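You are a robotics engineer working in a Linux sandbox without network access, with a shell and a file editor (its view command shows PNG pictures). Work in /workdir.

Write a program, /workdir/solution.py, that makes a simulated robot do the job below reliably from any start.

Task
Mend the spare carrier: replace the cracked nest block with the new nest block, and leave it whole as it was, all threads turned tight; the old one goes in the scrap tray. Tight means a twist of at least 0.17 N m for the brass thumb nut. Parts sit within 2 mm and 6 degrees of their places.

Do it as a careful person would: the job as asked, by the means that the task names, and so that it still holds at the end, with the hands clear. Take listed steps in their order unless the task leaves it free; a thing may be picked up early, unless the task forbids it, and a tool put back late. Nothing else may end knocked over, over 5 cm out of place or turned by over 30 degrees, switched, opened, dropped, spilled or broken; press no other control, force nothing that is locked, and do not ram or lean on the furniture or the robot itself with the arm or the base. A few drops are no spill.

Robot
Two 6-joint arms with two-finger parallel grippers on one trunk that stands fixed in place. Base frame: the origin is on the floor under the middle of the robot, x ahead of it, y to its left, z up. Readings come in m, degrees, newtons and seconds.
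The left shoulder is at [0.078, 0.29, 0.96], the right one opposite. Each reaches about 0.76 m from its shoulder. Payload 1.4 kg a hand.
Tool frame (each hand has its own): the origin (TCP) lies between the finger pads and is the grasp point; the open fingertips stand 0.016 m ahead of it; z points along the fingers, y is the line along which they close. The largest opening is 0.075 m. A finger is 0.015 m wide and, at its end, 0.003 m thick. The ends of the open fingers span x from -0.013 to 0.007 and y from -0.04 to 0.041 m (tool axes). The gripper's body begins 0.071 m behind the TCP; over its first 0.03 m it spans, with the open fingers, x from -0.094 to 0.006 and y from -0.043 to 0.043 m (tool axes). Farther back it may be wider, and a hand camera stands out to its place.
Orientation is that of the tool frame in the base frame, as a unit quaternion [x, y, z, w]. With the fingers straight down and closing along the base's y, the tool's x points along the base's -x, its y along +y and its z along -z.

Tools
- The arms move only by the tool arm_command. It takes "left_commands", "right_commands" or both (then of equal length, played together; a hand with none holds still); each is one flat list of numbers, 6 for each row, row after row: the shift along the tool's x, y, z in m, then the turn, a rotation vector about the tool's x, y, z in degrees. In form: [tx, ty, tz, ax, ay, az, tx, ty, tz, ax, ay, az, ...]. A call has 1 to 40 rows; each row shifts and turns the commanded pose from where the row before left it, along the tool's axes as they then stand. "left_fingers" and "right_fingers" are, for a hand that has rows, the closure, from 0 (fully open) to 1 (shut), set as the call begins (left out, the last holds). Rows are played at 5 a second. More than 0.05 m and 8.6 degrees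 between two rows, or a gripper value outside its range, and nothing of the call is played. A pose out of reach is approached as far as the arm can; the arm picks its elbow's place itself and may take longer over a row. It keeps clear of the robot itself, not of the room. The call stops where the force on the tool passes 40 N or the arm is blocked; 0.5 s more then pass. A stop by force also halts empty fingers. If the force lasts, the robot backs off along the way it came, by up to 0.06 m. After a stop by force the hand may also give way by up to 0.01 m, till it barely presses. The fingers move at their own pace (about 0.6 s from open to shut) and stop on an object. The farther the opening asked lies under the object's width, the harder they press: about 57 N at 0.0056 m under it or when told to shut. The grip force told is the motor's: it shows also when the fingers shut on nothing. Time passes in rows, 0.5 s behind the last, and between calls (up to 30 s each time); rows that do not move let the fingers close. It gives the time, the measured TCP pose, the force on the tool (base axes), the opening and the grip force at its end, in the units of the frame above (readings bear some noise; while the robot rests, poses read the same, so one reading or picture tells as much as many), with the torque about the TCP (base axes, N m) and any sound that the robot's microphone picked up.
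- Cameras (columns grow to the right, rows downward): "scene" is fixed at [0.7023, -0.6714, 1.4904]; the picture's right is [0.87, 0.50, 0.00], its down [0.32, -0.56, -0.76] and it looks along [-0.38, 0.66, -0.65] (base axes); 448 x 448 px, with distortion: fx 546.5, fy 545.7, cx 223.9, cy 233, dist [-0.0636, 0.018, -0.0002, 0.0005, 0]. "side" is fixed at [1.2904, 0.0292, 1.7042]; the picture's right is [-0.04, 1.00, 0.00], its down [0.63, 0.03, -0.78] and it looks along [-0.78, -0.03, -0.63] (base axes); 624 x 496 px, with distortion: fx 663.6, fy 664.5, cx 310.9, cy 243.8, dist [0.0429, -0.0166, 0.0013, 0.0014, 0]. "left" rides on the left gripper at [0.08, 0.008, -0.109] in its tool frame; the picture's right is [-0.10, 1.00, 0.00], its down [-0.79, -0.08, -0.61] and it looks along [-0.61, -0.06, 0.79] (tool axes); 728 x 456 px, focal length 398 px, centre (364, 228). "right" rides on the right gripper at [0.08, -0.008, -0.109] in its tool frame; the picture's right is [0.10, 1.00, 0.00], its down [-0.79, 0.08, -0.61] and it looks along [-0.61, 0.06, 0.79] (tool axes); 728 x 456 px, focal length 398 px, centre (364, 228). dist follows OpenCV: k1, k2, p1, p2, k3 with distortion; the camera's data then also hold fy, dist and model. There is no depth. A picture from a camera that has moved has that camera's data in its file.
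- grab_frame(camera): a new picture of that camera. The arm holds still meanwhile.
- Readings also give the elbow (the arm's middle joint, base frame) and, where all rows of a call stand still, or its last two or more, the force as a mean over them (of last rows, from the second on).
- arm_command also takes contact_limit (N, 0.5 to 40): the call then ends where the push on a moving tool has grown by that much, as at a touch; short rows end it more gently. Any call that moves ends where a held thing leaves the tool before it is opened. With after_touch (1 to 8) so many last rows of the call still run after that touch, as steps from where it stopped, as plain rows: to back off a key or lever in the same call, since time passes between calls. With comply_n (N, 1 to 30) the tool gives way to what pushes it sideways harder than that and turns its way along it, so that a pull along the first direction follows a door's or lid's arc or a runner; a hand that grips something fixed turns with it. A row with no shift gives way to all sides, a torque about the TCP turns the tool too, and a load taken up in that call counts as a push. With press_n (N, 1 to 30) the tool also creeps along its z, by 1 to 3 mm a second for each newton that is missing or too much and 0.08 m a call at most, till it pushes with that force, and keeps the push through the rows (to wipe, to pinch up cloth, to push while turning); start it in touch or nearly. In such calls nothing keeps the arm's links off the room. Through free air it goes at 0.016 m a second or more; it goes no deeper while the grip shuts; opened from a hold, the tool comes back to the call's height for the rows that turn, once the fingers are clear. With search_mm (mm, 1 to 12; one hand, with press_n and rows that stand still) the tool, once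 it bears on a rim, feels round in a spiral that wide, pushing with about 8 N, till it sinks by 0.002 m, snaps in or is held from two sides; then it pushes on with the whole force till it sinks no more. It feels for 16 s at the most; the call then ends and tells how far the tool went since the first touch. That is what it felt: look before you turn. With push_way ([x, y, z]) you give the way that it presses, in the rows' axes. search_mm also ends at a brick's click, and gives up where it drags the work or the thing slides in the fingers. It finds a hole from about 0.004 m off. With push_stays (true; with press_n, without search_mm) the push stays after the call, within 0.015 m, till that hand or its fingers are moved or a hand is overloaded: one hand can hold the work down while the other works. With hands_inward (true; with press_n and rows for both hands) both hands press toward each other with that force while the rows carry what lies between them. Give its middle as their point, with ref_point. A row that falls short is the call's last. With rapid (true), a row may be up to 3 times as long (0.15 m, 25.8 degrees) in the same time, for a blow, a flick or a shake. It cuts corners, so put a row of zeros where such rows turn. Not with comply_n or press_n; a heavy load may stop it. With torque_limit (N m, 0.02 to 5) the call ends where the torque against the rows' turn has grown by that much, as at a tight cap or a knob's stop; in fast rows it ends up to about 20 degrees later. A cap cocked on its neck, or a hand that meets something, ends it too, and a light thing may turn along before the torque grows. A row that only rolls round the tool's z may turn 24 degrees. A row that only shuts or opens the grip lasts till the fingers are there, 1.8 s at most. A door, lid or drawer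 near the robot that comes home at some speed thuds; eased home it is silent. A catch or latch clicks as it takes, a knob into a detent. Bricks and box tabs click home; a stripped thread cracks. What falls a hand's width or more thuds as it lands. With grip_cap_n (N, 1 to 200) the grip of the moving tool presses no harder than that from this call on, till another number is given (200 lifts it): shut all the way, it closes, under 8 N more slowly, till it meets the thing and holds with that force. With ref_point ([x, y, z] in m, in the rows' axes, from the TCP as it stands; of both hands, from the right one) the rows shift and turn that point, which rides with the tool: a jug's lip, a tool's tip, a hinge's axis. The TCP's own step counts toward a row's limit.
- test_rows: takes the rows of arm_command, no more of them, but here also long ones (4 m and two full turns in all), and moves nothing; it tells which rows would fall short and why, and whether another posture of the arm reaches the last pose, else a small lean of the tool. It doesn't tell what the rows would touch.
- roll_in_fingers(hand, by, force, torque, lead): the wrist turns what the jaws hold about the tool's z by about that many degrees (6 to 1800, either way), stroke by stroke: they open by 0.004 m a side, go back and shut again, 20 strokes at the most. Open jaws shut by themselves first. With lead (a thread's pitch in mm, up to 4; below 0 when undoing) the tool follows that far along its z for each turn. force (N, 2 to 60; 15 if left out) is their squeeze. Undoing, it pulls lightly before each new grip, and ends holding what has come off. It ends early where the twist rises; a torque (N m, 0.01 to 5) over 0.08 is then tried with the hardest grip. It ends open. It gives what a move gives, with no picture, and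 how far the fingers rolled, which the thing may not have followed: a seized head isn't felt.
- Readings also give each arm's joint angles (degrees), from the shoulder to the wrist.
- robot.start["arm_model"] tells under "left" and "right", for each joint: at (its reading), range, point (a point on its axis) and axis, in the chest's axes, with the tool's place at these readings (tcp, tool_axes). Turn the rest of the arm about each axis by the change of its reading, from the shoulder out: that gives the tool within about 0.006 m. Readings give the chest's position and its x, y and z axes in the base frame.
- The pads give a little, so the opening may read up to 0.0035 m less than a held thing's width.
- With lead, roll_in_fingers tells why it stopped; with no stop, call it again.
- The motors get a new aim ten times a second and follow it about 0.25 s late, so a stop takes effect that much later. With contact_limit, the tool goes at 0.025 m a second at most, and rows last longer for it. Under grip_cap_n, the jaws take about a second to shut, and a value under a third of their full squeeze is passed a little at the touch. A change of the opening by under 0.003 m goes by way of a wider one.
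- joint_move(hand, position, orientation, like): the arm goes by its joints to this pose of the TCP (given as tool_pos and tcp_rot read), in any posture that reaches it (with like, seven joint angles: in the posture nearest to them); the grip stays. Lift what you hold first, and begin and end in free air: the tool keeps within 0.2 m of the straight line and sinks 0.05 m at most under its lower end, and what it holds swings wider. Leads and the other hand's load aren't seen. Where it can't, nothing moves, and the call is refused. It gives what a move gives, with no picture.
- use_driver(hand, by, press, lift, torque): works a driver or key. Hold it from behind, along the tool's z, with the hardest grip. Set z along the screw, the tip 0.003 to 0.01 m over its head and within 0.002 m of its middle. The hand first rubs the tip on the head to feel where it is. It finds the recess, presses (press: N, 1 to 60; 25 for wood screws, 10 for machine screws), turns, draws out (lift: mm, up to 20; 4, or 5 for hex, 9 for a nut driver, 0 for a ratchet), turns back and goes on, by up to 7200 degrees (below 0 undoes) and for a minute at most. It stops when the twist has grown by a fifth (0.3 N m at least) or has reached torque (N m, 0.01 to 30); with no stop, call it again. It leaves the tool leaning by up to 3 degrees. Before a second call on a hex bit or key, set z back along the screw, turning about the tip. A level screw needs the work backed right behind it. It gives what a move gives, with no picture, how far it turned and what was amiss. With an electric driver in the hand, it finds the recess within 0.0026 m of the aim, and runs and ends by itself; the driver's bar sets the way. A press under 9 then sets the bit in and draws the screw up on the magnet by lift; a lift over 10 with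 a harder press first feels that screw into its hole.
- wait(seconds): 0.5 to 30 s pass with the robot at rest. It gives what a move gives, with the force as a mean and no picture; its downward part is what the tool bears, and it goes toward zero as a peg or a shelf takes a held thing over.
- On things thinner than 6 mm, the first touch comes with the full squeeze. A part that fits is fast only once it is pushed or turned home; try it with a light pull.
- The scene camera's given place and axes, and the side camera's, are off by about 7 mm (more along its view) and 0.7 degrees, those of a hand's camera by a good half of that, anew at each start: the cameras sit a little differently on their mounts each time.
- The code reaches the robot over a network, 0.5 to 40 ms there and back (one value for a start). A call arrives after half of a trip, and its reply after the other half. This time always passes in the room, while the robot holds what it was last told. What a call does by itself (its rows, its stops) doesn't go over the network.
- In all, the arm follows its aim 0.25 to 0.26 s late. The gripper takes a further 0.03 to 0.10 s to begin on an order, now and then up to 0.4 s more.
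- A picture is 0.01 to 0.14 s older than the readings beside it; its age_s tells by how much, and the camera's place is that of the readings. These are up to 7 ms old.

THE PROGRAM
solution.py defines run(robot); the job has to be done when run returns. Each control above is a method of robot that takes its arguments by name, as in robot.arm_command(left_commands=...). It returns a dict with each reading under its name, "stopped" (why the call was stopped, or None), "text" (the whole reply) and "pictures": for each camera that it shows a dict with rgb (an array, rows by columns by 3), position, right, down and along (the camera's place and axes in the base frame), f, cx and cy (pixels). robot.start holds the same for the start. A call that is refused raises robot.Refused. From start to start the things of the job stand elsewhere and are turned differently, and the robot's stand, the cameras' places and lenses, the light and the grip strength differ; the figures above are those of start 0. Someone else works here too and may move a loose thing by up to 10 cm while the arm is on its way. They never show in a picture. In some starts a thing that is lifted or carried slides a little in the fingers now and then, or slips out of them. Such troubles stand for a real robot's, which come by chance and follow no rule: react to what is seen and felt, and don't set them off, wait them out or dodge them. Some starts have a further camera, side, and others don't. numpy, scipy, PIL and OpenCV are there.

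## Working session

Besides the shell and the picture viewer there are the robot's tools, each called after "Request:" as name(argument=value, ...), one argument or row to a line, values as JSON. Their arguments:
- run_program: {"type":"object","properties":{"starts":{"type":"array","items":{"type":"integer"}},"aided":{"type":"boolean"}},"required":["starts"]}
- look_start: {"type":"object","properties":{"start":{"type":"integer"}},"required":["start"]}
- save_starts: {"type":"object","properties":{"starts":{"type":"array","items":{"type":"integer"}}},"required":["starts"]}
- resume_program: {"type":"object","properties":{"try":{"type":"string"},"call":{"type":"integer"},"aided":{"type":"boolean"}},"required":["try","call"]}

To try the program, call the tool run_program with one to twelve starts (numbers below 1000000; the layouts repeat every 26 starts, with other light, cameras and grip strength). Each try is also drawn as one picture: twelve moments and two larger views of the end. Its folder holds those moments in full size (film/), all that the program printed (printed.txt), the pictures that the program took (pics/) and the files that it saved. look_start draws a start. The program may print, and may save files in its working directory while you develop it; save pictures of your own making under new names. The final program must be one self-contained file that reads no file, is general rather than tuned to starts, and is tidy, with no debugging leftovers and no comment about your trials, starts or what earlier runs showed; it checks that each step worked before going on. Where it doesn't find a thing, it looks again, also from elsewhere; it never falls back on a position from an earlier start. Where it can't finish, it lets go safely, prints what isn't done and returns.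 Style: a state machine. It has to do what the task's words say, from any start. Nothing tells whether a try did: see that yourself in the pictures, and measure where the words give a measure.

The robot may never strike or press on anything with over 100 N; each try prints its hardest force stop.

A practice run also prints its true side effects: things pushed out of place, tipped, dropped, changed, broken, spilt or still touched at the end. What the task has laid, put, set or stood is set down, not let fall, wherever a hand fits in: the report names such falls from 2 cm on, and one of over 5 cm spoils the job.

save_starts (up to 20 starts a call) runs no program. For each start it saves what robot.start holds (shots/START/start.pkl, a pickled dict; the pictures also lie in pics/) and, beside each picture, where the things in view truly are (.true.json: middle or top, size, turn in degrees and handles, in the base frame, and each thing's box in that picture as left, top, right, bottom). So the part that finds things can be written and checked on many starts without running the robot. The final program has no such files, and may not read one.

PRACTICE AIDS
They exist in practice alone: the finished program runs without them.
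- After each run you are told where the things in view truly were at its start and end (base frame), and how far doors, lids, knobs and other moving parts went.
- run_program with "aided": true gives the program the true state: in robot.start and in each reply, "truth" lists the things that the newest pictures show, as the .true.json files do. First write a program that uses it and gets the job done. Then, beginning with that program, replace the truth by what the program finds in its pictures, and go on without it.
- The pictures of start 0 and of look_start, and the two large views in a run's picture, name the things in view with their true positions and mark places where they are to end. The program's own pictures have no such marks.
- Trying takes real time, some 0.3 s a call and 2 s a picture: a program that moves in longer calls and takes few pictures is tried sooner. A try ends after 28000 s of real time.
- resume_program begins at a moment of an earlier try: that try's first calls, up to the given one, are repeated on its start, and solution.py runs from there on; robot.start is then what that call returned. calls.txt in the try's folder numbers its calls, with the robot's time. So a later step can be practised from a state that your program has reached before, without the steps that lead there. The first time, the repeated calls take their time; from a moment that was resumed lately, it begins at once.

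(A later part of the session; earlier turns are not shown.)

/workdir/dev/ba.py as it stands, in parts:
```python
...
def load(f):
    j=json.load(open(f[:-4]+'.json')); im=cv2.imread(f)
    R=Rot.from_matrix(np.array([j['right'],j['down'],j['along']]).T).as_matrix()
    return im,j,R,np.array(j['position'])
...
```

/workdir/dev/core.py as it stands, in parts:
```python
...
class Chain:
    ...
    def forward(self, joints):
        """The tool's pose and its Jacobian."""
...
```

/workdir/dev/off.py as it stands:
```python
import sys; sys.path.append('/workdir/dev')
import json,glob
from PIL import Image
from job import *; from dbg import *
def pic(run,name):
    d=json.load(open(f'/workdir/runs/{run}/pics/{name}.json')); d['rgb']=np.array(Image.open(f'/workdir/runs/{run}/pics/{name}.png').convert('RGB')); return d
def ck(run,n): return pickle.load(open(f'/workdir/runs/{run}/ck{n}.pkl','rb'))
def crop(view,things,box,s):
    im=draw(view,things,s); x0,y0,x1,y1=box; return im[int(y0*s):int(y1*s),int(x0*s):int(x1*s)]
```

Request:
run_program(
  starts=[2,16,3],
)

```text
start 2: the program ran to its end; ended at 647 s after 523 calls; force stops 0; side effects: none; picture: runs/016_start2/film.png
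truly, at the start (base frame, m): new nest block middle [0.526, 0.327, 0.819], turned -107.0 degrees; strap clamp middle [0.518, 0.162, 0.838], turned -90.0 degrees; strap clamp middle [0.518, 0.058, 0.838], turned -90.0 degrees; brass thumb nut middle [0.518, 0.162, 0.851], turned -90.0 degrees; brass thumb nut middle [0.518, 0.058, 0.851], turned -90.0 degrees; cracked nest block middle [0.518, 0.11, 0.836], turned -90.0 degrees; scrap tray top [0.518, -0.1, 0.804], turned -90.0 degrees; scrap tray middle [0.518, -0.1, 0.816], turned -90.0 degrees; spare carrier middle [0.518, 0.11, 0.828], turned -90.0 degrees; spare part tray middle [0.545, 0.324, 0.804], turned -92.0 degrees; start button middle [0.692, -0.075, 0.853], slid to -0.0 (shut 0.0, open 0.003); emergency stop button middle [0.71, 0.328, 0.881], slid to 0.0 (shut 0.0, open 0.007); timer dial middle [0.694, 0.02, 0.859], turned to -60.0 degrees (shut -60.0, open 60.0); feed button middle [0.694, 0.395, 0.855], slid to -0.0 (shut 0.0, open 0.003)
truly, at the end (base frame, m): new nest block middle [0.517, 0.109, 0.836], turned -91.0 degrees; strap clamp middle [0.518, 0.16, 0.838], turned -92.0 degrees; strap clamp middle [0.515, 0.057, 0.828], turned 174.0 degrees; brass thumb nut middle [0.518, 0.161, 0.851], turned -113.0 degrees; brass thumb nut middle [0.516, 0.057, 0.856], turned -14.0 degrees; cracked nest block middle [0.509, -0.083, 0.818], turned -136.0 degrees; scrap tray top [0.518, -0.1, 0.804], turned -90.0 degrees; spare part tray middle [0.545, 0.324, 0.804], turned -92.0 degrees
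truly, parts that move: start button slides from 0 (shut) to 3 (open) mm: -0 at the start, -0 to -0 on the way, -0 at the end; emergency stop button slides from 0 (shut) to 7 (open) mm: 0 at the start, 0 to 0 on the way, 0 at the end; timer dial turns from -60 (shut) to 60 (open) degrees: -60 at the start, -60 to -60 on the way, -60 at the end; feed button slides from 0 (shut) to 3 (open) mm: -0 at the start, -0 to -0 on the way, -0 at the end; return button slides from 0 (shut) to 3 (open) mm: -0 at the start, -0 to -0 on the way, -0 at the end; curing box lid turns from 0 (shut) to 105 (open) degrees: -0 at the start, -0 to -0 on the way, -0 at the end; nest switch turns from 0 (shut) to 90 (open) degrees: 0 at the start, 0 to 0 on the way, 0 at the end; test button slides from 0 (shut) to 3 (open) mm: -0 at the start, -0 to -0 on the way, -0 at the end
  -1.1  4.7]
   [468] settle miss [ 0.5 -0.2  2.8 -0.1 -0.   0.3] F [-7.2  2.3 -2.8]
   [469] jaws 0 -> 23.3 tip [-1.2 54.  25.9] F [-3.   1.3  0.5]
   [470] roll 19 hold True Mz 0.060 F [-12.3   3.2   0.7]
   [471] roll 8 hold True Mz 0.080 F [-6.7  1.9  0.2]
   [472] roll -4 hold True Mz 0.140 F [-4.8  1.5 -1.1]
   [473] roll -15 hold True Mz 0.100 F [-9.9  2.6 -3.2]
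   [474] roll -26 hold True Mz 0.130 F [ 1.   0.1 -1.9]
   [475] roll -38 hold True Mz 0.230 F [-1.6  1.  -3.3]
   [476] roll -49 hold True Mz 0.160 F [-3.6  1.4 -4.1]
   [477] roll -60 hold True Mz 0.290 F [-1.9  0.2 -2.9]
   [482] settle miss [ 1.2 -0.   1.5  0.1  0.1  0.1] F [ 9.1 -2.   1.6]
   [483] jaws 0 -> 22.6 tip [-3.8 51.7 26.4] F [-1.   1.   0.2]
   [484] roll 19 hold True Mz 0.380 F [-12.7   2.4  -0.1]
   [486] see left C [522.9 110.5] -1.1 tip [ 2.  50.3 27.7] F [-8.6  2.6 -1.3] op 38.9
   [486] nut 1 rise -0.20
== swing_in end -1 yellow call 487 clock 608 real 1279
   [491] see right C [514.2 102.4] -1.5 tip [-32.1 -47.2  44.5] F [-7.4 -6.8 -1.9] op 32.9
   [491] strap -1 [88.4  0.5]
   [491] nut -1 rise 5.22
   [492] settle miss [ 0.3  0.6  1.5  0.4 -0.6 -0.1] F [ 7.6  8.4 -0.1]
   [493] see right C [514.  102.3] -1.4 tip [-29.9 -53.5  19. ] F [ 7.6  8.4 -0.1] op 32.9
   [498] settle miss [-1.8 -2.6 -3.  -0.9  0.  -0.1] F [-3.2 -2.4  0.6]
   [499] jaws 0 -> 19.2 tip [-18.6 -49.9  14.3] F [-4.6 -3.9  1.6]
   [501] see right C [512.7 103.5] -1.0 tip [-19.2 -51.5  22.1] F [ 2.8  0.5 -5.5] op 19.2
   [503] see right C [512.6 103.6] -1.0 tip [-19.2 -51.5  24.3] F [ 2.1 -1.2 -5.5] op 19.2
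swing_in: the strap does not rise to the nut
== swing_in end -1 yellow call 505 clock 629 real 1320
   [508] see right C [512.8 104. ] -1.1 tip [-20.4 -52.   57.2] F [-1.9 -3.4  1. ] op 32.9
   [508] strap -1 [92.4 -0.3]
   [508] nut -1 rise 5.23
   [509] settle miss [ 1.  -0.6  0.4  0.2 -0.1 -0.4] F [ 0.5 -0.2  2.7]
   [510] see right C [512.6 103.8] -1.1 tip [-29.5 -50.4  21.7] F [ 0.5 -0.2  2.7] op 32.9
   [515] settle miss [-0.5 -1.4 -0.8 -0.6  0.2  0.1] F [-5.2 -4.7  0.4]
   [516] jaws 0 -> 19.2 tip [-21.2 -52.5  10.7] F [1.3 1.6 3. ]
   [518] see right C [513.6 103. ] -1.2 tip [-25.3 -51.   19.9] F [-0.5  0.3 -4.1] op 19.2
   [520] see right C [513.8 102.6] -1.1 tip [-24.9 -51.   22.8] F [-0.8  1.2 -4.9] op 19.2
swing_in: the strap does not rise to the nut
Not done: clamp it and tighten the nuts.





























































== end call 523 clock 647 real 1359

start 16: the program ran to its end; ended at 759 s after 561 calls; force stops 0; side effects: none; picture: runs/016_start16/film.png
truly, at the start (base frame, m): new nest block middle [0.566, 0.299, 0.814], turned 119.0 degrees; strap clamp middle [0.468, 0.112, 0.838], turned -90.0 degrees; strap clamp middle [0.468, 0.008, 0.838], turned -90.0 degrees; brass thumb nut middle [0.468, 0.112, 0.851], turned -90.0 degrees; brass thumb nut middle [0.468, 0.008, 0.851], turned -90.0 degrees; cracked nest block middle [0.468, 0.06, 0.836], turned -90.0 degrees; scrap tray top [0.468, -0.15, 0.804], turned -90.0 degrees; spare part tray middle [0.468, 0.265, 0.804], turned -90.0 degrees; scrap tray middle [0.468, -0.15, 0.816], turned -90.0 degrees; spare carrier middle [0.468, 0.06, 0.828], turned -90.0 degrees; timer dial middle [0.644, -0.03, 0.859], turned to -60.0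 degrees (shut -60.0, open 60.0); start button middle [0.642, -0.125, 0.853], slid to -0.0 (shut 0.0, open 0.003); emergency stop button middle [0.66, 0.278, 0.881], slid to 0.0 (shut 0.0, open 0.007); feed button middle [0.644, 0.345, 0.855], slid to -0.0 (shut 0.0, open 0.003)
truly, at the end (base frame, m): new nest block middle [0.447, 0.071, 0.836], turned 92.0 degrees; strap clamp middle [0.445, 0.123, 0.838], turned -88.0 degrees; strap clamp middle [0.447, 0.02, 0.838], turned -85.0 degrees; brass thumb nut middle [0.445, 0.123, 0.851], turned -116.0 degrees; brass thumb nut middle [0.448, 0.019, 0.851], turned -113.0 degrees; cracked nest block middle [0.443, -0.156, 0.818], turned -90.0 degrees; scrap tray top [0.468, -0.15, 0.804], turned -90.0 degrees; spare part tray middle [0.468, 0.265, 0.804], turned -90.0 degrees; return button middle [0.644, 0.398, 0.855], slid to -0.0 (shut 0.0, open 0.003); scrap tray middle [0.468, -0.15, 0.816], turned -90.0 degrees; feed button middle [0.644, 0.345, 0.855], slid to -0.0 (shut 0.0, open 0.003)
truly, parts that move: timer dial turns from -60 (shut) to 60 (open) degrees: -60 at the start, -60 to -60 on the way, -60 at the end; start button slides from 0 (shut) to 3 (open) mm: -0 at the start, -0 to -0 on the way, -0 at the end; emergency stop button slides from 0 (shut) to 7 (open) mm: 0 at the start, 0 to 0 on the way, 0 at the end; feed button slides from 0 (shut) to 3 (open) mm: -0 at the start, -0 to -0 on the way, -0 at the end; return button slides from 0 (shut) to 3 (open) mm: -0 at the start, -0 to -0 on the way, -0 at the end; trim dial turns from -90 (shut) to 90 (open) degrees: 0 at the start, 0 to 0 on the way, 0 at the end; curing box lid turns from 0 (shut) to 105 (open) degrees: -0 at the start, -0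 to -0 on the way, -0 at the end; nest switch turns from 0 (shut) to 90 (open) degrees: 0 at the start, 0 to 0 on the way, 0 at the end
9 -0.4]
   [512] see left C [445.2  71.9] 2.0 tip [  0.2 -51.2  28.8] F [-9.9  6.5 -1.5] op 39.0
   [512] nut -1 rise 2.05
   [514] settle miss [-1.3  0.9 -1.6 -0.1  0.3  0.2] F [-7.6  5.3 -0.7]
   [515] jaws 0 -> 22.8 tip [  0.5 -51.9  31.3] F [-8.2  5.  -0.5]
   [519] settle miss [ 0.1 -0.2  0.3 -0.1 -0.1 -0.2] F [ 8.2 -6.6 -0.1]
   [520] jaws 0 -> 22.8 tip [  0.5 -51.9  30.3] F [ 9.  -7.6  1.4]
   [524] settle miss [ 0.1 -0.4  0.2 -0.1 -0.1  0.1] F [ 2.5 -2.7 -2.7]
   [525] jaws 0 -> 23.0 tip [  1.1 -52.4  34.4] F [ 8.4 -6.8  1. ]
   [528] see left C [445.   71.5] 1.9 tip [  0.8 -51.1  32.8] F [-10.3   6.9  -1.6] op 39.0
   [528] nut -1 rise 0.06
   [533] settle miss [ 2.4 -0.3  1.1 -0.3 -0.8  0.1] F [-7.8  5.7 -1. ]
   [534] roll -1 hold False Mz 0.070 F [ 9.  -7.7  0. ]
   [535] roll -12 hold False Mz 0.060 F [ 9.5 -6.3  0.1]
   [536] roll -24 hold False Mz 0.080 F [ 4.9 -2.1  0.3]
   [537] roll -35 hold False Mz 0.070 F [ 3.6 -2.6  0.2]
   [538] roll -46 hold False Mz 0.060 F [ 4.1 -3.   0.8]
   [539] roll -58 hold False Mz 0.060 F [-6.8  5.1 -2.3]
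   [540] roll -69 hold False Mz 0.070 F [-2.2  2.1  0.9]
   [541] roll -80 hold False Mz 0.050 F [-4.9  4.1  0.9]
   [545] settle miss [-1.8  0.6 -0.2 -0.   0.  -0.2] F [-0.4  0.8  0.2]
   [546] jaws 0 -> 23.2 tip [  0.6 -50.2  28.4] F [-3.7  1.5  0.6]
   [547] roll -1 hold True Mz 0.190 F [ 3.1 -4.1 -0.8]
   [548] roll -12 hold True Mz 0.220 F [ 0.5 -1.1 -0.8]
   [549] roll -24 hold True Mz 0.290 F [-2.8  2.4 -1.4]
   [550] roll -35 hold True Mz 0.320 F [ 3.7 -1.9  1.3]
   [551] roll -46 hold True Mz 0.450 F [-3.1  2.4 -0.1]
   [553] see left C [445.1  71.4] 1.9 tip [  0.9 -51.2  27.6] F [-1.1  0.5  0.3] op 38.6
   [553] nut -1 rise -0.33
== inspect end -1 yellow call 554 clock 751 real 1632
   [557] see left C [445.4  71.9] 2.0 tip [ 12.5  -8.5 104.9] F [ 5.4 -3.6  2.4] op 74.6
   [557] block_near yellow (array([445.6,  71.9, 822. ]), 'rel', array([ 0.2, -0.1,  0. ,  0. , -0.4,  0.1]))
inspect: a strap clamp is not seen on its stud
== inspect end 1 yellow call 558 clock 754 real 1638
   [560] see left C [445.4  72.1] 2.1 tip [11.2 -7.1 86.6] F [-8.4  4.3 -2.6] op 74.6
   [560] block_near yellow (array([445.6,  72. , 822.1]), 'rel', array([ 0.2, -0.1,  0.1, -0.1, -0.3,  0.1]))
   [560] strap 1 [-0.1  8.8]
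   [560] nut 1 rise -0.88
   [560] strap -1 [-4.8  8.7]
   [560] nut -1 rise -0.36
The carrier is mended.





























































== end call 561 clock 759 real 1648

start 3: the program ran to its end; ended at 867 s after 724 calls; force stops 0; side effects: none; picture: runs/016_start3/film.png
truly, at the start (base frame, m): new nest block middle [0.375, 0.133, 0.814], turned -93.0 degrees; strap clamp middle [0.468, -0.038, 0.838], turned -90.0 degrees; strap clamp middle [0.468, -0.142, 0.838], turned -90.0 degrees; brass thumb nut middle [0.468, -0.038, 0.851], turned -90.0 degrees; brass thumb nut middle [0.468, -0.142, 0.851], turned -90.0 degrees; cracked nest block middle [0.468, -0.09, 0.836], turned -90.0 degrees; scrap tray top [0.468, -0.3, 0.804], turned -90.0 degrees; scrap tray middle [0.468, -0.3, 0.816], turned -90.0 degrees; spare carrier middle [0.468, -0.09, 0.828], turned -90.0 degrees; spare part tray middle [0.468, 0.115, 0.804], turned -90.0 degrees; start button middle [0.642, -0.275, 0.853], slid to -0.0 (shut 0.0, open 0.003); timer dial middle [0.644, -0.18, 0.859], turned to -60.0 degrees (shut -60.0, open 60.0); emergency stop button middle [0.66, 0.128, 0.881], slid to 0.0 (shut 0.0, open 0.007); feed button middle [0.644, 0.195, 0.855], slid to -0.0 (shut 0.0, open 0.003); curing box middle [0.715, -0.225, 0.828], turned -90.0 degrees
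truly, at the end (base frame, m): new nest block middle [0.461, -0.093, 0.836], turned -91.0 degrees; strap clamp middle [0.461, -0.04, 0.838], turned -93.0 degrees; strap clamp middle [0.46, -0.144, 0.838], turned -95.0 degrees; brass thumb nut middle [0.461, -0.04, 0.851], turned -119.0 degrees; brass thumb nut middle [0.459, -0.144, 0.851], turned -117.0 degrees; cracked nest block middle [0.464, -0.301, 0.818], turned -89.0 degrees; scrap tray top [0.468, -0.3, 0.804], turned -90.0 degrees; scrap tray middle [0.468, -0.3, 0.816], turned -90.0 degrees
truly, parts that move: start button slides from 0 (shut) to 3 (open) mm: -0 at the start, -0 to -0 on the way, -0 at the end; timer dial turns from -60 (shut) to 60 (open) degrees: -60 at the start, -60 to -60 on the way, -60 at the end; emergency stop button slides from 0 (shut) to 7 (open) mm: 0 at the start, 0 to 0 on the way, 0 at the end; feed button slides from 0 (shut) to 3 (open) mm: -0 at the start, -0 to -0 on the way, -0 at the end; trim dial turns from -90 (shut) to 90 (open) degrees: 0 at the start, 0 to 0 on the way, 0 at the end; curing box lid turns from 0 (shut) to 105 (open) degrees: -0 at the start, -0 to -0 on the way, -0 at the end; main switch turns from 0 (shut) to 90 (open) degrees: 90 at the start, 90 to 90 on the way, 90 at the end; return button slides from 0 (shut) to 3 (open) mm: -0 at the start, -0 to -0 on the way, -0 at the end
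  -1.6  0.9] F [-7.7 -2.1 -1.7]
   [662] jaws 0 -> 23.0 tip [ -1.7 -52.8  24.7] F [-2.9 -1.4 -0.2]
   [665] see right C [472.3 -94.8] -0.2 tip [ -4.6 -64.   28. ] F [-3.7 -1.7 -1.1] op 39.3
   [665] nut -1 rise 0.80
   [670] settle miss [ 2.5 -1.1  2.1  0.1 -0.2  0.9] F [0.7 0.6 1.3]
   [671] jaws 0 -> 23.0 tip [  0.7 -49.8  26.5] F [-0.3  0.   1.6]
   [678] settle miss [ 6.1  4.   3.1  0.7 -1.1  1.3] F [-5.5 -0.7 -0.2]
   [679] jaws 0 -> 22.8 tip [ -0.1 -54.5  25. ] F [-2.8  0.1  0.3]
   [682] see right C [472.9 -95.2] -0.6 tip [ -3.7 -52.2  24.6] F [1.5 1.2 2.1] op 39.1
   [682] nut -1 rise 0.96
   [687] settle miss [ 6.   2.3  3.6  0.7 -1.2  1.2] F [-3.2 -0.9 -0.9]
   [688] jaws 0 -> 23.0 tip [ -1.2 -53.1  25.2] F [0.3 0.  0. ]
   [691] see right C [472.4 -95.3] -0.8 tip [ -5.2 -58.1  25.3] F [-3.2 -1.9  0.3] op 39.1
   [691] nut -1 rise -0.11
   [696] settle miss [12.6  6.7  2.3  1.8 -2.5  1.4] F [-6.  -2.4  2.1]
   [697] roll 51 hold False Mz 0.060 F [-3.6 -0.2  2. ]
   [698] roll 40 hold False Mz 0.080 F [-7.  -1.6  1. ]
   [699] roll 29 hold False Mz 0.070 F [-7.8 -2.1  2. ]
   [700] roll 18 hold False Mz 0.090 F [-4.1 -0.8  0. ]
   [701] roll 6 hold False Mz 0.040 F [-1.5 -0.2  0.5]
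   [702] roll -5 hold False Mz 0.070 F [ 2.   1.  -0.7]
   [703] roll -16 hold False Mz 0.100 F [-0.4  0.3 -0.9]
   [704] roll -28 hold False Mz 0.150 F [-0.6  0.6  0.4]
   [709] settle miss [ 2.9  2.   1.7  0.4 -0.6  1.3] F [ 4.2  1.5 -0.8]
   [710] jaws 0 -> 22.8 tip [ -1.7 -53.1  26.1] F [2.  0.  0.4]
   [711] roll 51 hold True Mz 0.080 F [-1.9 -1.5 -1.1]
   [712] roll 40 hold True Mz 0.100 F [-2.6 -1.4 -1.9]
   [713] roll 29 hold True Mz 0.120 F [ 5.5  1.9 -0.6]
   [714] roll 18 hold True Mz 0.170 F [-0.9 -0.5 -0.3]
   [715] roll 6 hold True Mz 0.260 F [0.1 0.4 0.5]
   [716] roll -5 hold True Mz 0.360 F [ 1.5  0.2 -0.2]
   [717] roll -16 hold True Mz 0.360 F [ 0.8  0.2 -1.3]
   [719] see right C [472.9 -95.5] -0.9 tip [ -8.6 -52.3  25.5] F [-1.3  0.1 -3. ] op 38.9
   [719] nut -1 rise -0.14
== inspect end -1 yellow call 720 clock 860 real 1930
   [723] see right C [471.5 -95.3] -0.3 tip [ 8.7  2.5 82.3] F [-8.2 -4.2 -2. ] op 74.7
   [723] block_near yellow (array([471.6, -95.5, 822.1]), 'rel', array([ 0.1, -0.2,  0.1, -0.3, -0.1,  0.1]))
   [723] strap 1 [-2.4 10.1]
   [723] nut 1 rise -0.24
   [723] strap -1 [ 1.9 11.5]
   [723] nut -1 rise -0.53
The carrier is mended.





























































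== end call 724 clock 866 real 1939
```

```bash
cd /workdir; for s in 2 16 3; do echo "#### $s"; grep -v "^   \[" runs/016_start$s/printed.txt | grep -v '^$' | cut -c1-140; done
```

```text
#### 2
== survey end 1 brown call 0 clock 0 real 1
== loosen end 1 brown call 3 clock 4 real 11
   plan_turns ('left', 10, -125.0, 95.0)
== swing_out end 1 brown call 74 clock 117 real 303
== loosen end -1 brown call 98 clock 140 real 364
   plan_turns ('left', 20, -75.0, 20.0)
== swing_out end -1 brown call 238 clock 302 real 692
== pick end -1 brown call 263 clock 335 real 761
   plan_pick ('left', 33, np.float64(-1.2148770662377193), True)
== scrap end -1 brown call 281 clock 355 real 795
== pick end -1 yellow call 290 clock 369 real 821
   plan_pick ('left', 28, np.float64(-16.578881678893158), np.True_)
== seat end -1 yellow call 306 clock 386 real 852
== swing_in end 1 yellow call 342 clock 422 real 941
== tighten end 1 yellow call 369 clock 448 real 996
   plan_turns ('left', 10, -105.0, 75.0)
== swing_in end -1 yellow call 487 clock 608 real 1279
swing_in: the strap does not rise to the nut
== swing_in end -1 yellow call 505 clock 629 real 1320
swing_in: the strap does not rise to the nut
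Not done: clamp it and tighten the nuts.
== end call 523 clock 647 real 1359
#### 16
== survey end 1 brown call 0 clock 0 real 1
== loosen end 1 brown call 3 clock 5 real 12
   plan_turns ('left', 10, -135.0, 85.0)
loosen: the left arm stopped short: out of reach
== loosen end 1 brown call 27 clock 45 real 107
   plan_turns ('left', 10, -135.0, 85.0)
== swing_out end 1 brown call 77 clock 126 real 317
swing_out: the strap does not rise to the nut
== swing_out end 1 brown call 93 clock 140 real 351
== loosen end -1 brown call 119 clock 170 real 436
   plan_turns ('left', 10, -145.0, 75.0)
== swing_out end -1 brown call 190 clock 282 real 662
== pick end -1 brown call 216 clock 317 real 725
   plan_pick ('right', 28, np.float64(1.2141277520136988), True)
== scrap end -1 brown call 236 clock 335 real 761
== pick end -1 yellow call 246 clock 350 real 789
   plan_pick ('left', 28, np.float64(29.458896150171313), np.True_)
== seat end -1 yellow call 270 clock 375 real 834
== swing_in end 1 yellow call 339 clock 439 real 994
== tighten end 1 yellow call 363 clock 464 real 1038
   plan_turns ('left', 10, -135.0, 85.0)
== swing_in end -1 yellow call 443 clock 588 real 1252
== tighten end -1 yellow call 465 clock 614 real 1305
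   plan_turns ('left', 10, -145.0, 75.0)
== inspect end -1 yellow call 554 clock 751 real 1632
inspect: a strap clamp is not seen on its stud
== inspect end 1 yellow call 558 clock 754 real 1638
The carrier is mended.
== end call 561 clock 759 real 1648
#### 3
== survey end 1 brown call 0 clock 0 real 1
== loosen end 1 brown call 3 clock 5 real 12
   plan_turns ('right', 10, -55.0, 120.0)
== swing_out end 1 brown call 86 clock 123 real 312
swing_out: the strap does not rise to the nut
== swing_out end 1 brown call 106 clock 145 real 363
== loosen end -1 brown call 132 clock 170 real 430
   plan_turns ('right', 10, -65.0, 110.0)
== swing_out end -1 brown call 217 clock 293 real 676
== pick end -1 brown call 240 clock 314 real 717
   plan_pick ('right', 28, np.float64(-1.1464412142141764), True)
== scrap end -1 brown call 258 clock 330 real 745
== pick end -1 yellow call 268 clock 344 real 776
   plan_pick ('left', 33, np.float64(-3.2388238819652075), np.True_)
== seat end -1 yellow call 289 clock 368 real 818
== swing_in end 1 yellow call 341 clock 414 real 920
   STOP call 356 stopped in row 5 (left hand): the held thing left the tool; the commanded pose is now the measured one
swing_in: the left arm stopped short: stopped in row 5 (left hand): the held thing left the tool; the commanded pose is now the measured one
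== swing_in end 1 yellow call 359 clock 433 real 952
== tighten end 1 yellow call 382 clock 455 real 996
   plan_turns ('right', 10, -55.0, 120.0)
tighten: the right arm stopped short: out of reach
back_off: it found no way there; nothing moved
back_off: it found no way there; nothing moved
== tighten end 1 yellow call 391 clock 471 real 1018
   plan_turns ('right', 15, -45.0, 110.0)
== swing_in end -1 yellow call 549 clock 661 real 1395
== tighten end -1 yellow call 577 clock 687 real 1463
   plan_turns ('right', 10, -70.0, 105.0)
== inspect end -1 yellow call 720 clock 860 real 1930
The carrier is mended.
== end call 724 clock 866 real 1939
```

View /workdir/runs/016_start16/film.png

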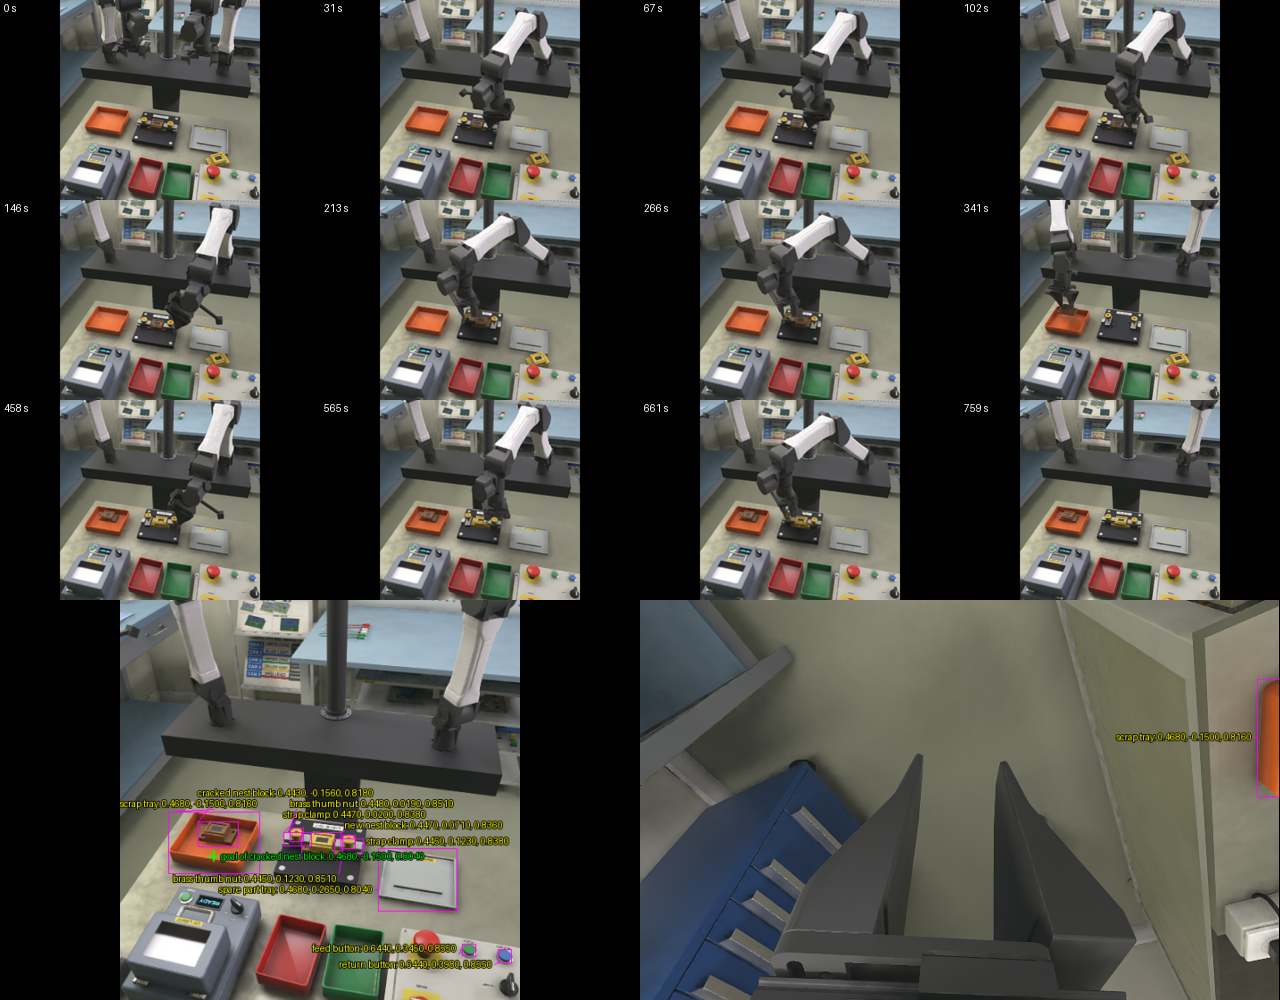

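```bash
cd /workdir; cut -c1-120 runs/016_start16/printed.txt | grep -v "settle miss\|roll \|^$" | sed -n 1,75p
```

```text
== survey end 1 brown call 0 clock 0 real 1
== loosen end 1 brown call 3 clock 5 real 12
   plan_turns ('left', 10, -135.0, 85.0)
   [5] see left C [468.   60.9] -0.7 tip [-26.3 -17.3  87.5] F [-9.9  5.1 -3.2] op 75.0
   [8] see left C [466.9  60.9] 0.9 tip [ 1.6 50.9 49.8] F [0.  0.1 1.7] op 39.0
   [10] see left C [467.1  60.4] 0.5 tip [-0.5 55.4 52.3] F [10.9 -3.4  0.8] op 39.0
   [12] see left C [467.   60.8] 0.7 tip [ 1.3 52.4 57.3] F [-8.7  5.2 -2.2] op 39.0
   [12] nut 1 rise 0.18
   [17] jaws 0 -> 22.7 tip [-0.8 52.3 27.2] F [-6.5  3.3  0. ]
   [22] jaws 0 -> 22.9 tip [-0.9 52.3 27.5] F [-6.4  2.3 -0.8]
loosen: the left arm stopped short: out of reach
== loosen end 1 brown call 27 clock 45 real 107
   plan_turns ('left', 10, -135.0, 85.0)
   [30] see left C [467.   60.9] 0.6 tip [-3.4 50.5 52.2] F [ 4.5 -1.6  0.5] op 38.8
   [32] see left C [466.8  60.6] 0.5 tip [-3.6 53.5 51.4] F [ 6.2 -1.8  0.8] op 38.8
   [34] see left C [466.6  60.6] 0.4 tip [-1.  52.2 51.8] F [-8.6  4.  -2.3] op 38.8
   [34] nut 1 rise 1.38
   [42] jaws 0 -> 23.0 tip [ 0.2 52.8 26.6] F [-5.8  2.4 -0.4]
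   [47] jaws 0 -> 22.8 tip [-0.7 52.1 29.5] F [-1.6  2.5 -0.4]
   [52] jaws 0 -> 22.8 tip [-0.3 51.6 30.8] F [-5.   2.3  0.7]
   [55] see left C [466.6  60.7] 0.4 tip [ 0.  49.6 33.2] F [-7.8  4.  -1.1] op 38.8
   [55] nut 1 rise 3.22
   [58] jaws 0 -> 23.0 tip [-0.7 51.5 32.8] F [-6.9  3.7 -0.2]
   [63] jaws 0 -> 23.0 tip [ 0.3 52.5 30.6] F [-3.7  2.2 -0.6]
   [68] jaws 0 -> 22.7 tip [ 0.3 52.3 31.5] F [-3.2  0.8  0.3]
   [71] see left C [466.6  60.6] 0.4 tip [ 0.3 50.4 36.6] F [-6.8  5.2 -0.8] op 38.8
   [71] nut 1 rise 5.08
   [73] jaws 0 -> 22.9 tip [ 0.1 52.6 31.3] F [-6.1  2.3  0.4]
   [76] see left C [466.8  61. ] 0.7 tip [-0.5 51.5 31.5] F [ 9.8 -4.6  0.4] op 38.9
   [76] nut 1 rise 5.31
== swing_out end 1 brown call 77 clock 126 real 317
   [80] see left C [466.9  60.9] 0.5 tip [ 0.2 73.4 52.1] F [ 7.4 -1.9  0.2] op 32.9
   [80] strap 1 [0.1 9.9]
   [80] nut 1 rise 5.29
   [84] see left C [466.6  60.8] 0.5 tip [ 0.2 79.8 33.9] F [-5.8 -0.6 -0.9] op 32.9
   [87] jaws 0 -> 19.1 tip [-0.5 72.  21.4] F [ 8.9 -0.3  0.4]
   [89] see left C [466.4  60.3] 0.4 tip [-0.6 74.5 25.1] F [-0.8 -1.4 -5.6] op 19.1
   [91] see left C [466.2  60.1] 0.4 tip [-0.6 74.6 25.2] F [-1.6  0.1 -7.7] op 19.1
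swing_out: the strap does not rise to the nut
== swing_out end 1 brown call 93 clock 140 real 351
   [96] see left C [466.7  60.1] 0.5 tip [ 0.2 72.4 53.5] F [0.4 0.3 2. ] op 33.1
   [96] strap 1 [-0.7 10.1]
   [96] nut 1 rise 4.98
   [100] see left C [466.6  60.6] 0.5 tip [-0.1 77.2 31. ] F [-2.8 -1.   0.5] op 33.1
   [106] jaws 0 -> 19.1 tip [ 0.1 70.6 19.7] F [-3.  -0.1  0.9]
   [108] see left C [466.3  60.1] 0.4 tip [-0.7 71.2 25.1] F [ 0.1 -0.2 -6.3] op 19.1
   [110] see left C [466.1  59.9] 0.4 tip [-19.2  52.3  25.3] F [-4.3  4.1 -1.6] op 19.1
   [119] see left C [446.3  72.6] 2.2 tip [-15.2  43.4  42. ] F [-0.9 -0.3 -3.9] op 31.1
   [119] strap 1 [88.8  0.7]
== loosen end -1 brown call 119 clock 170 real 436
   plan_turns ('left', 10, -145.0, 75.0)
   [122] see left C [445.   71.8] 1.9 tip [  2.1 -52.7  48.8] F [-8.4  6.  -3.4] op 39.1
   [124] see left C [445.   71.7] 1.9 tip [ -4.5 -53.1  51.6] F [ 6.2 -3.9 -1.2] op 39.1
   [126] see left C [444.6  71.7] 1.8 tip [ -1.4 -51.   54.8] F [-9.8  7.2 -1.7] op 39.1
   [126] nut -1 rise 0.03
   [129] jaws 0 -> 23.0 tip [  0.1 -52.4  28.6] F [ 8.7 -6.   4.4]
   [134] jaws 0 -> 23.0 tip [ -0.5 -51.2  28.3] F [-2.7  1.6  0. ]
   [139] jaws 0 -> 22.7 tip [ -0.2 -50.7  29.3] F [-5.4  4.6 -0.7]
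   [142] see left C [444.4  71.6] 1.9 tip [ -1. -53.  28.] F [-6.2  5.4 -1. ] op 38.8
   [142] nut -1 rise 2.25
   [145] jaws 0 -> 22.9 tip [  0.9 -51.5  33.1] F [-1.2  1.3  1.7]
   [153] jaws 0 -> 23.0 tip [  0.8 -51.2  26.2] F [ 3.5 -2.4 -0.1]
   [157] jaws 0 -> 22.7 tip [ -0.4 -52.3  31.4] F [-5.1  3.4  0.2]
   [160] see left C [444.7  71.7] 1.8 tip [  0.3 -50.   31.9] F [ 0.2  1.2 -0.1] op 38.6
   [160] nut -1 rise 4.10
   [166] jaws 0 -> 22.8 tip [  0.5 -51.5  31.8] F [-7.3  5.7  0.5]
   [172] jaws 0 -> 23.2 tip [  0.6 -51.9  31.4] F [ 6.4 -4.5 -0.4]
   [177] jaws 0 -> 22.9 tip [  0.4 -51.2  34.3] F [-2.7  2.4 -0.5]
   [180] see left C [444.9  71.8] 2.0 tip [ -0.6 -50.6  35. ] F [ 3.3 -1.5 -1.3] op 38.9
   [180] nut -1 rise 4.84
   [186] jaws 0 -> 23.2 tip [ -0.8 -51.8  33.2] F [-2.8  2.9  0.4]
   [189] see left C [444.9  71.7] 2.0 tip [  0.7 -50.6  34.6] F [ 4.9 -3.8 -0.7] op 39.1
   [189] nut -1 rise 5.28
== swing_out end -1 brown call 190 clock 282 real 662
   [193] see right C [438.7  70.3] 0.6 tip [-30.7 -21.5  80.2] F [-8.4 -6.  -3.1] op 75.0
```

```bash
cd /workdir; cut -c1-140 runs/016_start16/printed.txt | awk '/== scrap/{f=1} /== tighten/{f=0} f' | head -90
```

```text
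== scrap end -1 brown call 236 clock 335 real 761
   [238] held rel [  -6.1 -232.7   17.7   -0.1   -2.7   -1.7] in hand [  12.5    0.1   34.3    0.  -154.1    0.1]
   [238] tray_near None
   [239] tray_near (array([ 437.4, -157.9,  800. ]), np.float64(1.6))
   [246] block_near brown (array([ 436.2, -157.7,  803.1]), 'rel', array([  -5.8, -231.4,  -18.9,   -0.3,    0.2,   -1.1]))
== pick end -1 yellow call 246 clock 350 real 789
   [247] block_near yellow (array([538.5, 297.9, 809.5]), 'rel', array([107.3, 221.6, -12.5,   1. ,   0.9,  27.8]))
   [251] block_near yellow (array([564. , 302.8, 798.3]), 'rel', array([132.9, 225.9, -23.7,   0.2,  -0.3,  28.1]))
   plan_pick ('left', 28, np.float64(29.458896150171313), np.True_)
   [254] block_near yellow (array([563.2, 299.9, 798.3]), 'rel', array([132. , 223.1, -23.7,   0.1,  -0.2,  27.9]))
   [261] settle miss [-0.6  0.1  3.1 -1.5 -0.1  0.1] F [-0.2 -0.7  0.9]
   [262] block_near yellow (array([563.1, 299.7, 798.6]), 'rel', array([131.9, 222.8, -23.4,   0.1,  -0.1,  27.9]))
   [264] settle miss [-0.7  1.6  0.4  0.3  0.   0.2] F [ 8.4 -2.1 -1.5]
   [265] jaws 0 -> 43.3 tip [129.7 224.1  -4.5] F [10.1 -1.5 -0.6]
   [267] held rel [126.1 223.8  12.3   0.    0.6  27. ] in hand [   9.     0.1   29.2    0.1 -151.3    0.4]
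   [270] settle miss [ 1.3  0.7  1.8  0.3 -0.5  0.1] F [-3.8 -0.2 -2.7]
== seat end -1 yellow call 270 clock 375 real 834
   [272] held rel [-57.9   3.4   7.4   0.6   0.6   0.1] in hand [   9.2    0.1   28.9    0.1 -151.4    0.2]
   [272] see left C [444.9  71.6] 2.0 tip [-54.    2.8  26.3] F [-5.2  5.2 -1.5] op 43.3
   [274] settle miss [ 0.2  0.5 -1.  -0.1 -0.   0.1] F [ 3.7 -3.3 -2. ]
   [281] settle miss [ 7.7  1.1  5.7 -0.8 -1.6  0.5] F [-2.7 -0.6  2.1]
   [282] held rel [-8.6 -0.3  8.1  1.1  1.8 -0.3] in hand [   9.3    0.1   28.9    0.  -151.2    0.5]
   [282] see left C [445.   72.2] 2.2 tip [-7.9 -2.6 25.6] F [-2.7 -0.6  2.1] op 43.3
   [289] settle miss [ 8.7  1.5  2.  -0.2 -1.4  0.8] F [-0.5 -3.4  0.8]
   [290] held rel [-9.5 -1.1  8.3  0.3  1.4 -0.8] in hand [   9.3    0.1   28.9    0.  -151.1    0.5]
   [290] see left C [445.1  72.4] 2.2 tip [-7.7 -1.6 25.5] F [-0.5 -3.4  0.8] op 43.3
   [297] settle miss [ 9.4  1.1  2.4 -0.2 -1.7  1.1] F [-3.2 -1.9  2. ]
   [298] held rel [-10.4  -0.7   8.    0.3   1.8  -1.1] in hand [   9.3    0.1   28.9    0.1 -151.1    0.5]
   [298] see left C [445.   72.4] 2.3 tip [-7.4 -1.  25.5] F [-3.2 -1.9  2. ] op 43.3
   [305] settle miss [ 9.2  1.   2.4 -0.2 -1.9  0.9] F [-5.  -0.6  2.6]
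   [306] held rel [-10.2  -0.6   7.9   0.3   1.9  -0.9] in hand [   9.3    0.1   28.9    0.1 -151.1    0.5]
   [306] see left C [445.   72.5] 2.3 tip [-7.5 -0.8 25.5] F [-5.  -0.6  2.6] op 43.3
   [313] settle miss [ 9.2  1.1  2.4 -0.4 -2.1  1. ] F [-5.  -0.2  1.8]
   [323] settle miss [ 0.1 -1.6  2.  -0.2 -0.4 -0.2] F [-4.6  2.6 -1.6]
   [324] held rel [-0.2  1.6 12.   0.1  0.2  0. ] in hand [   9.2    0.    28.9    0.2 -151.3    0.3]
   [324] see left C [444.9  72.1] 2.3 tip [ 2.4  2.7 29.6] F [-4.6  2.6 -1.6] op 43.3
   [327] settle miss [-0.  -0.4  0.4 -0.2 -0.1  0.1] F [-2.7  1.6  0.2]
   [328] held rel [-0.1  0.4 10.1  0.1  0.1 -0.3] in hand [   9.3   -0.    28.9    0.3 -151.3    0.1]
   [328] see left C [444.3  71.3] 2.0 tip [ 3.6  2.7 27.9] F [-2.7  1.6  0.2] op 43.3
   [330] settle miss [-0.3 -0.3 -0.  -0.1 -0.1 -0.3] F [-1.2  1.6  1.1]
   [331] held rel [ 0.3  0.5 10.5  0.3  0.   0.4] in hand [   9.3    0.1   28.9    0.2 -151.3    0.3]
   [331] see left C [444.3  71.4] 1.9 tip [ 2.3  0.  27.8] F [-1.2  1.6  1.1] op 43.3
   [333] held rel [ 0.6  1.1 -0.4  0.3  0.4  0.2] in hand [   9.2    0.1   29.     0.1 -151.2    0.3]
   [333] see left C [444.4  71.7] 2.0 tip [ 2.1  0.1 17.9] F [ 1.6 -1.4  8.4] op 43.3
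   [339] see left C [444.3  71.9] 2.0 tip [ 8.9 -5.9 66.9] F [ 0.   0.2 -3.1] op 57.4
   [339] block_near yellow (array([444.1,  71.7, 822.6]), 'rel', array([-0.2, -0.2,  0.6,  0.2, -0.2,  0.3]))
== swing_in end 1 yellow call 339 clock 439 real 994
   [342] see left C [444.4  72.1] 2.0 tip [-25.1  52.8  56.8] F [ 3.4 -3.1  0.2] op 33.4
   [342] strap 1 [88.9  0.9]
   [342] nut 1 rise 4.93
   [347] settle miss [ 0.2  0.3 -3.   0.   0.3  0.3] F [ 4.7 -1.6  0.2]
   [348] see left C [444.   71.7] 1.9 tip [-26.2  54.   26.4] F [ 4.7 -1.6  0.2] op 33.4
   [353] settle miss [-1.5  1.7 -1.6 -0.2  0.2  0.1] F [ 0.7 -0.9  4.7]
   [354] jaws 0 -> 19.1 tip [-19.3  52.4  11.9] F [-0.5  0.   3.2]
   [356] see left C [444.3  72.1] 2.0 tip [-19.9  51.8  27.6] F [ 0.9 -0.4 -4.3] op 19.1
   [358] see left C [444.2  71.8] 1.9 tip [ 0.2 71.6 25.2] F [-6.7  0.1 -0.7] op 19.1
   [359] settle miss [ 0.7  0.6 -0.1  0.1 -0.1 -0.1] F [ 1.1 -1.9  1.1]
   [360] settle miss [ 0.3  1.1 -0.7  0.3 -0.   0.1] F [1.5 1.3 7.4]
   [363] see left C [444.3  71.2] 1.9 tip [ 1.  74.7 53.1] F [ 0.   0.4 -3.2] op 31.1
   [363] strap 1 [ 1.1 10.3]
```

```bash
cd /workdir; cut -c1-140 runs/016_start16/printed.txt | awk '/\[106\]/{f=1} /\[122\]/{f=0} f'; cat > dev/sends.py <<'EOF'
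import sys; sys.path.append('/workdir/dev')
from off import *
R,a,b=sys.argv[1],int(sys.argv[2]),int(sys.argv[3])
S=pickle.load(open(f'/workdir/runs/{R}/sends.pkl','rb')); j=ck(R,0)
d=lambda v: ' '.join(f'{x:6.2f}' for x in np.degrees(v))
for s in S:
    if a<=s['n']<=b:
        ch=j.arms[s['hand']].chain; tip=lambda q: (ch.forward(q)[0]@at(-1,0,FINGERTIP))[:3,3]*1e3
        print(s['n'],s['hand'][0],'/'.join(s['who'][-3:])[-28:].rjust(28),s['rows'],'tip',tip(s['q1']).round(1),'cmd-',(tip(s['q1']+s['l1'])-tip(s['q1'])).round(1),'F',s['F'],'op',round(s['op'],1))
        if len(sys.argv)>4: print('      dq',d(s['q1']-s['q0']),'| lead',d(s['l1']),'| q',np.degrees(s['q1']).round(0),'\n      lag-',d(s['lag'][0]),'lag+',d(s['lag'][1]))
EOF
python3 dev/sends.py 016_start16 105 119; python3 dev/sends.py 016_start16 20 27 v; grep -n "^2[2-5] " runs/016_start16/calls.txt
```

```text
   [106] jaws 0 -> 19.1 tip [ 0.1 70.6 19.7] F [-3.  -0.1  0.9]
   [108] see left C [466.3  60.1] 0.4 tip [-0.7 71.2 25.1] F [ 0.1 -0.2 -6.3] op 19.1
   [110] see left C [466.1  59.9] 0.4 tip [-19.2  52.3  25.3] F [-4.3  4.1 -1.6] op 19.1
   [113] settle miss [-1.   0.6 -0.  -0.1 -0.4 -0.2] F [-3.8  3.2  0.1]
   [116] settle miss [-1.4 -0.3  0.1 -0.3 -0.3  0. ] F [-4.2  1.8  0.5]
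   [119] see left C [446.3  72.6] 2.2 tip [-15.2  43.4  42. ] F [-0.9 -0.3 -3.9] op 31.1
   [119] strap 1 [88.8  0.7]
== loosen end -1 brown call 119 clock 170 real 436
   plan_turns ('left', 10, -145.0, 75.0)
105 l           take_heel/g/settle 1 tip [470.6 129.7 842.4] cmd- [-1.5 -0.5 -4.1] F [-0.7 -0.5  1.4] op 33.1
106 l             take_heel/g/jaws 1 tip [469.9 128.9 843. ] cmd- [-0.8  0.4 -4.7] F [-3.  -0.1  0.9] op 19.1
107 l        lift_heel/move/follow 3 tip [468.6 128.  849.6] cmd- [ 6.4  0.9 18. ] F [ 0.1 -0.2 -6.3] op 19.1
109 l            swing/move/follow 13 tip [448.6 109.4 849.1] cmd- [-0.7 -0.6 -1.4] F [-4.3  4.1 -1.6] op 19.1
111 l            lay_heel/g/settle 1 tip [448.5 109.  849.2] cmd- [-1.8  0.7 -3.9] F [ 0.1  1.9 -0.1] op 19.1
112 l            lay_heel/g/settle 1 tip [448.4 109.2 849. ] cmd- [-2.6  1.3 -4. ] F [-3.7  3.9 -0.2] op 19.1
113 l            lay_heel/g/settle 1 tip [448.4 109.2 849. ] cmd- [-3.3  1.  -4.5] F [-3.8  3.2  0.1] op 19.1
114 l         lay_heel/move/follow 5 tip [449.5 108.9 833.5] cmd- [ -6.5   2.6 -13.7] F [0.2 1.3 5.6] op 19.1
115 l            lay_heel/g/settle 1 tip [448.9 110.2 834.4] cmd- [-1.7 -1.4 -2.5] F [-4.2  2.7 -1.1] op 19.1
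116 l            lay_heel/g/settle 1 tip [448.8 110.1 834.5] cmd- [-2.4 -3.  -2.3] F [-4.2  1.8  0.5] op 19.1
117 l                 swing/g/jaws 1 tip [448.9 109.8 834.9] cmd- [-2.5 -2.6 -2.7] F [0.7 0.4 0.8] op 24.2
118 l            swing/move/follow 7 tip [431.9 112.6 866.7] cmd- [17.6 -5.7 24.4] F [-0.9 -0.3 -3.9] op 31.1
20 l             roll/move/follow 12 tip [468.5 108.6 850.5] cmd- [-0.3  0.1 -5.1] F [-8.5  3.9 -0.9] op 38.8
      dq   2.62   0.15   0.42  -0.97 -18.59 -213.90 | lead   0.04   0.88  -0.32   0.78   0.41  -4.49 | q [  26.   43.   71.   68.   80. -106.] 
      lag-  -0.22  -1.50  -0.61  -0.73  -0.83  -0.30 lag+   0.30   1.50   0.89   0.45   0.60   0.50
21 l            take_nut/g/settle 1 tip [467.6 107.2 849.8] cmd- [-3.  -1.9 -4.4] F [-5.6  3.  -0.9] op 38.8
      dq  -0.01   0.01   0.13   0.51  -0.27  -3.94 | lead   0.04   0.74  -0.29   0.52  -0.80  -0.57 | q [  26.   43.   71.   69.   80. -110.] 
      lag-  -0.22  -1.50  -0.61  -0.73  -0.83  -0.30 lag+   0.30   1.50   0.89   0.45   0.60   0.50
22 l              take_nut/g/jaws 1 tip [467.2 107.2 849.8] cmd- [-2.7 -1.9 -4.4] F [-6.4  2.3 -0.8] op 22.9
      dq   0.05   0.02  -0.04   0.09   0.07   0.04 | lead  -0.00   0.71  -0.25   0.43  -0.87  -0.61 | q [  26.   43.   71.   69.   80. -110.] 
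      lag-  -0.22  -1.50  -0.61  -0.73  -0.82  -0.44 lag+   0.30   1.50   0.89   0.48   0.60   0.50
23 l             roll/move/follow 14 tip [466.6 109.5 850.9] cmd- [-1.4 -4.4 -1.2] F [-7.2  4.1 -1.5] op 22.8
      dq  -2.66  -0.37   0.42  -0.79  19.68 214.18 | lead   0.05   0.72  -0.88   1.23  -1.55   3.88 | q [ 24.  43.  71.  68. 100. 104.] 
      lag-  -0.22  -1.50  -0.61  -0.73  -0.82  -0.44 lag+   0.30   1.50   0.89   0.48   0.60   0.50
24 l               run_nut/g/jaws 1 tip [467.  109.9 851. ] cmd- [0. 0. 0.] F [ 2.3 -1.5  1. ] op 38.8
      dq  -0.01  -0.13   0.20   0.01   0.07   1.47 | lead   0.00   0.00   0.00   0.00   0.00   0.00 | q [ 24.  43.  71.  68. 100. 106.] 
      lag-  -0.22  -1.50  -0.61  -0.73  -0.82  -0.44 lag+   0.30   1.50   0.89   0.48   0.60   0.50
25 l                let_go/g/jaws 1 tip [466.9 109.9 851. ] cmd- [ 0.1  0.  -0. ] F [ 2.5 -2.   0.4] op 50.8
      dq   0.01  -0.02   0.04  -0.02  -0.00   0.01 | lead  -0.01   0.02  -0.04   0.02   0.00  -0.01 | q [ 24.  43.  71.  68. 100. 106.] 
      lag-  -0.22  -1.50  -0.61  -0.73  -0.82  -0.44 lag+   0.30   1.50   0.89   0.48   0.60   0.50
26 l         back_off/move/follow 3 tip [467.8 108.3 877.8] cmd- [ 1.5  0.6 17.1] F [ 0.4  0.7 -3.5] op 50.8
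      dq   0.12  -0.31  -5.60   6.08  -0.05   0.05 | lead  -0.13  -2.18  -0.18   0.56   0.05  -0.05 | q [ 24.  42.  66.  74. 100. 106.] 
      lag-  -0.22  -1.50  -0.61  -0.73  -0.82  -0.44 lag+   0.30   1.50   0.89   0.48   0.60   0.50
22:22 37.6 s arm_command
23:23 40.9 s arm_command
24:24 42.3 s arm_command
25:25 43.2 s arm_command
```

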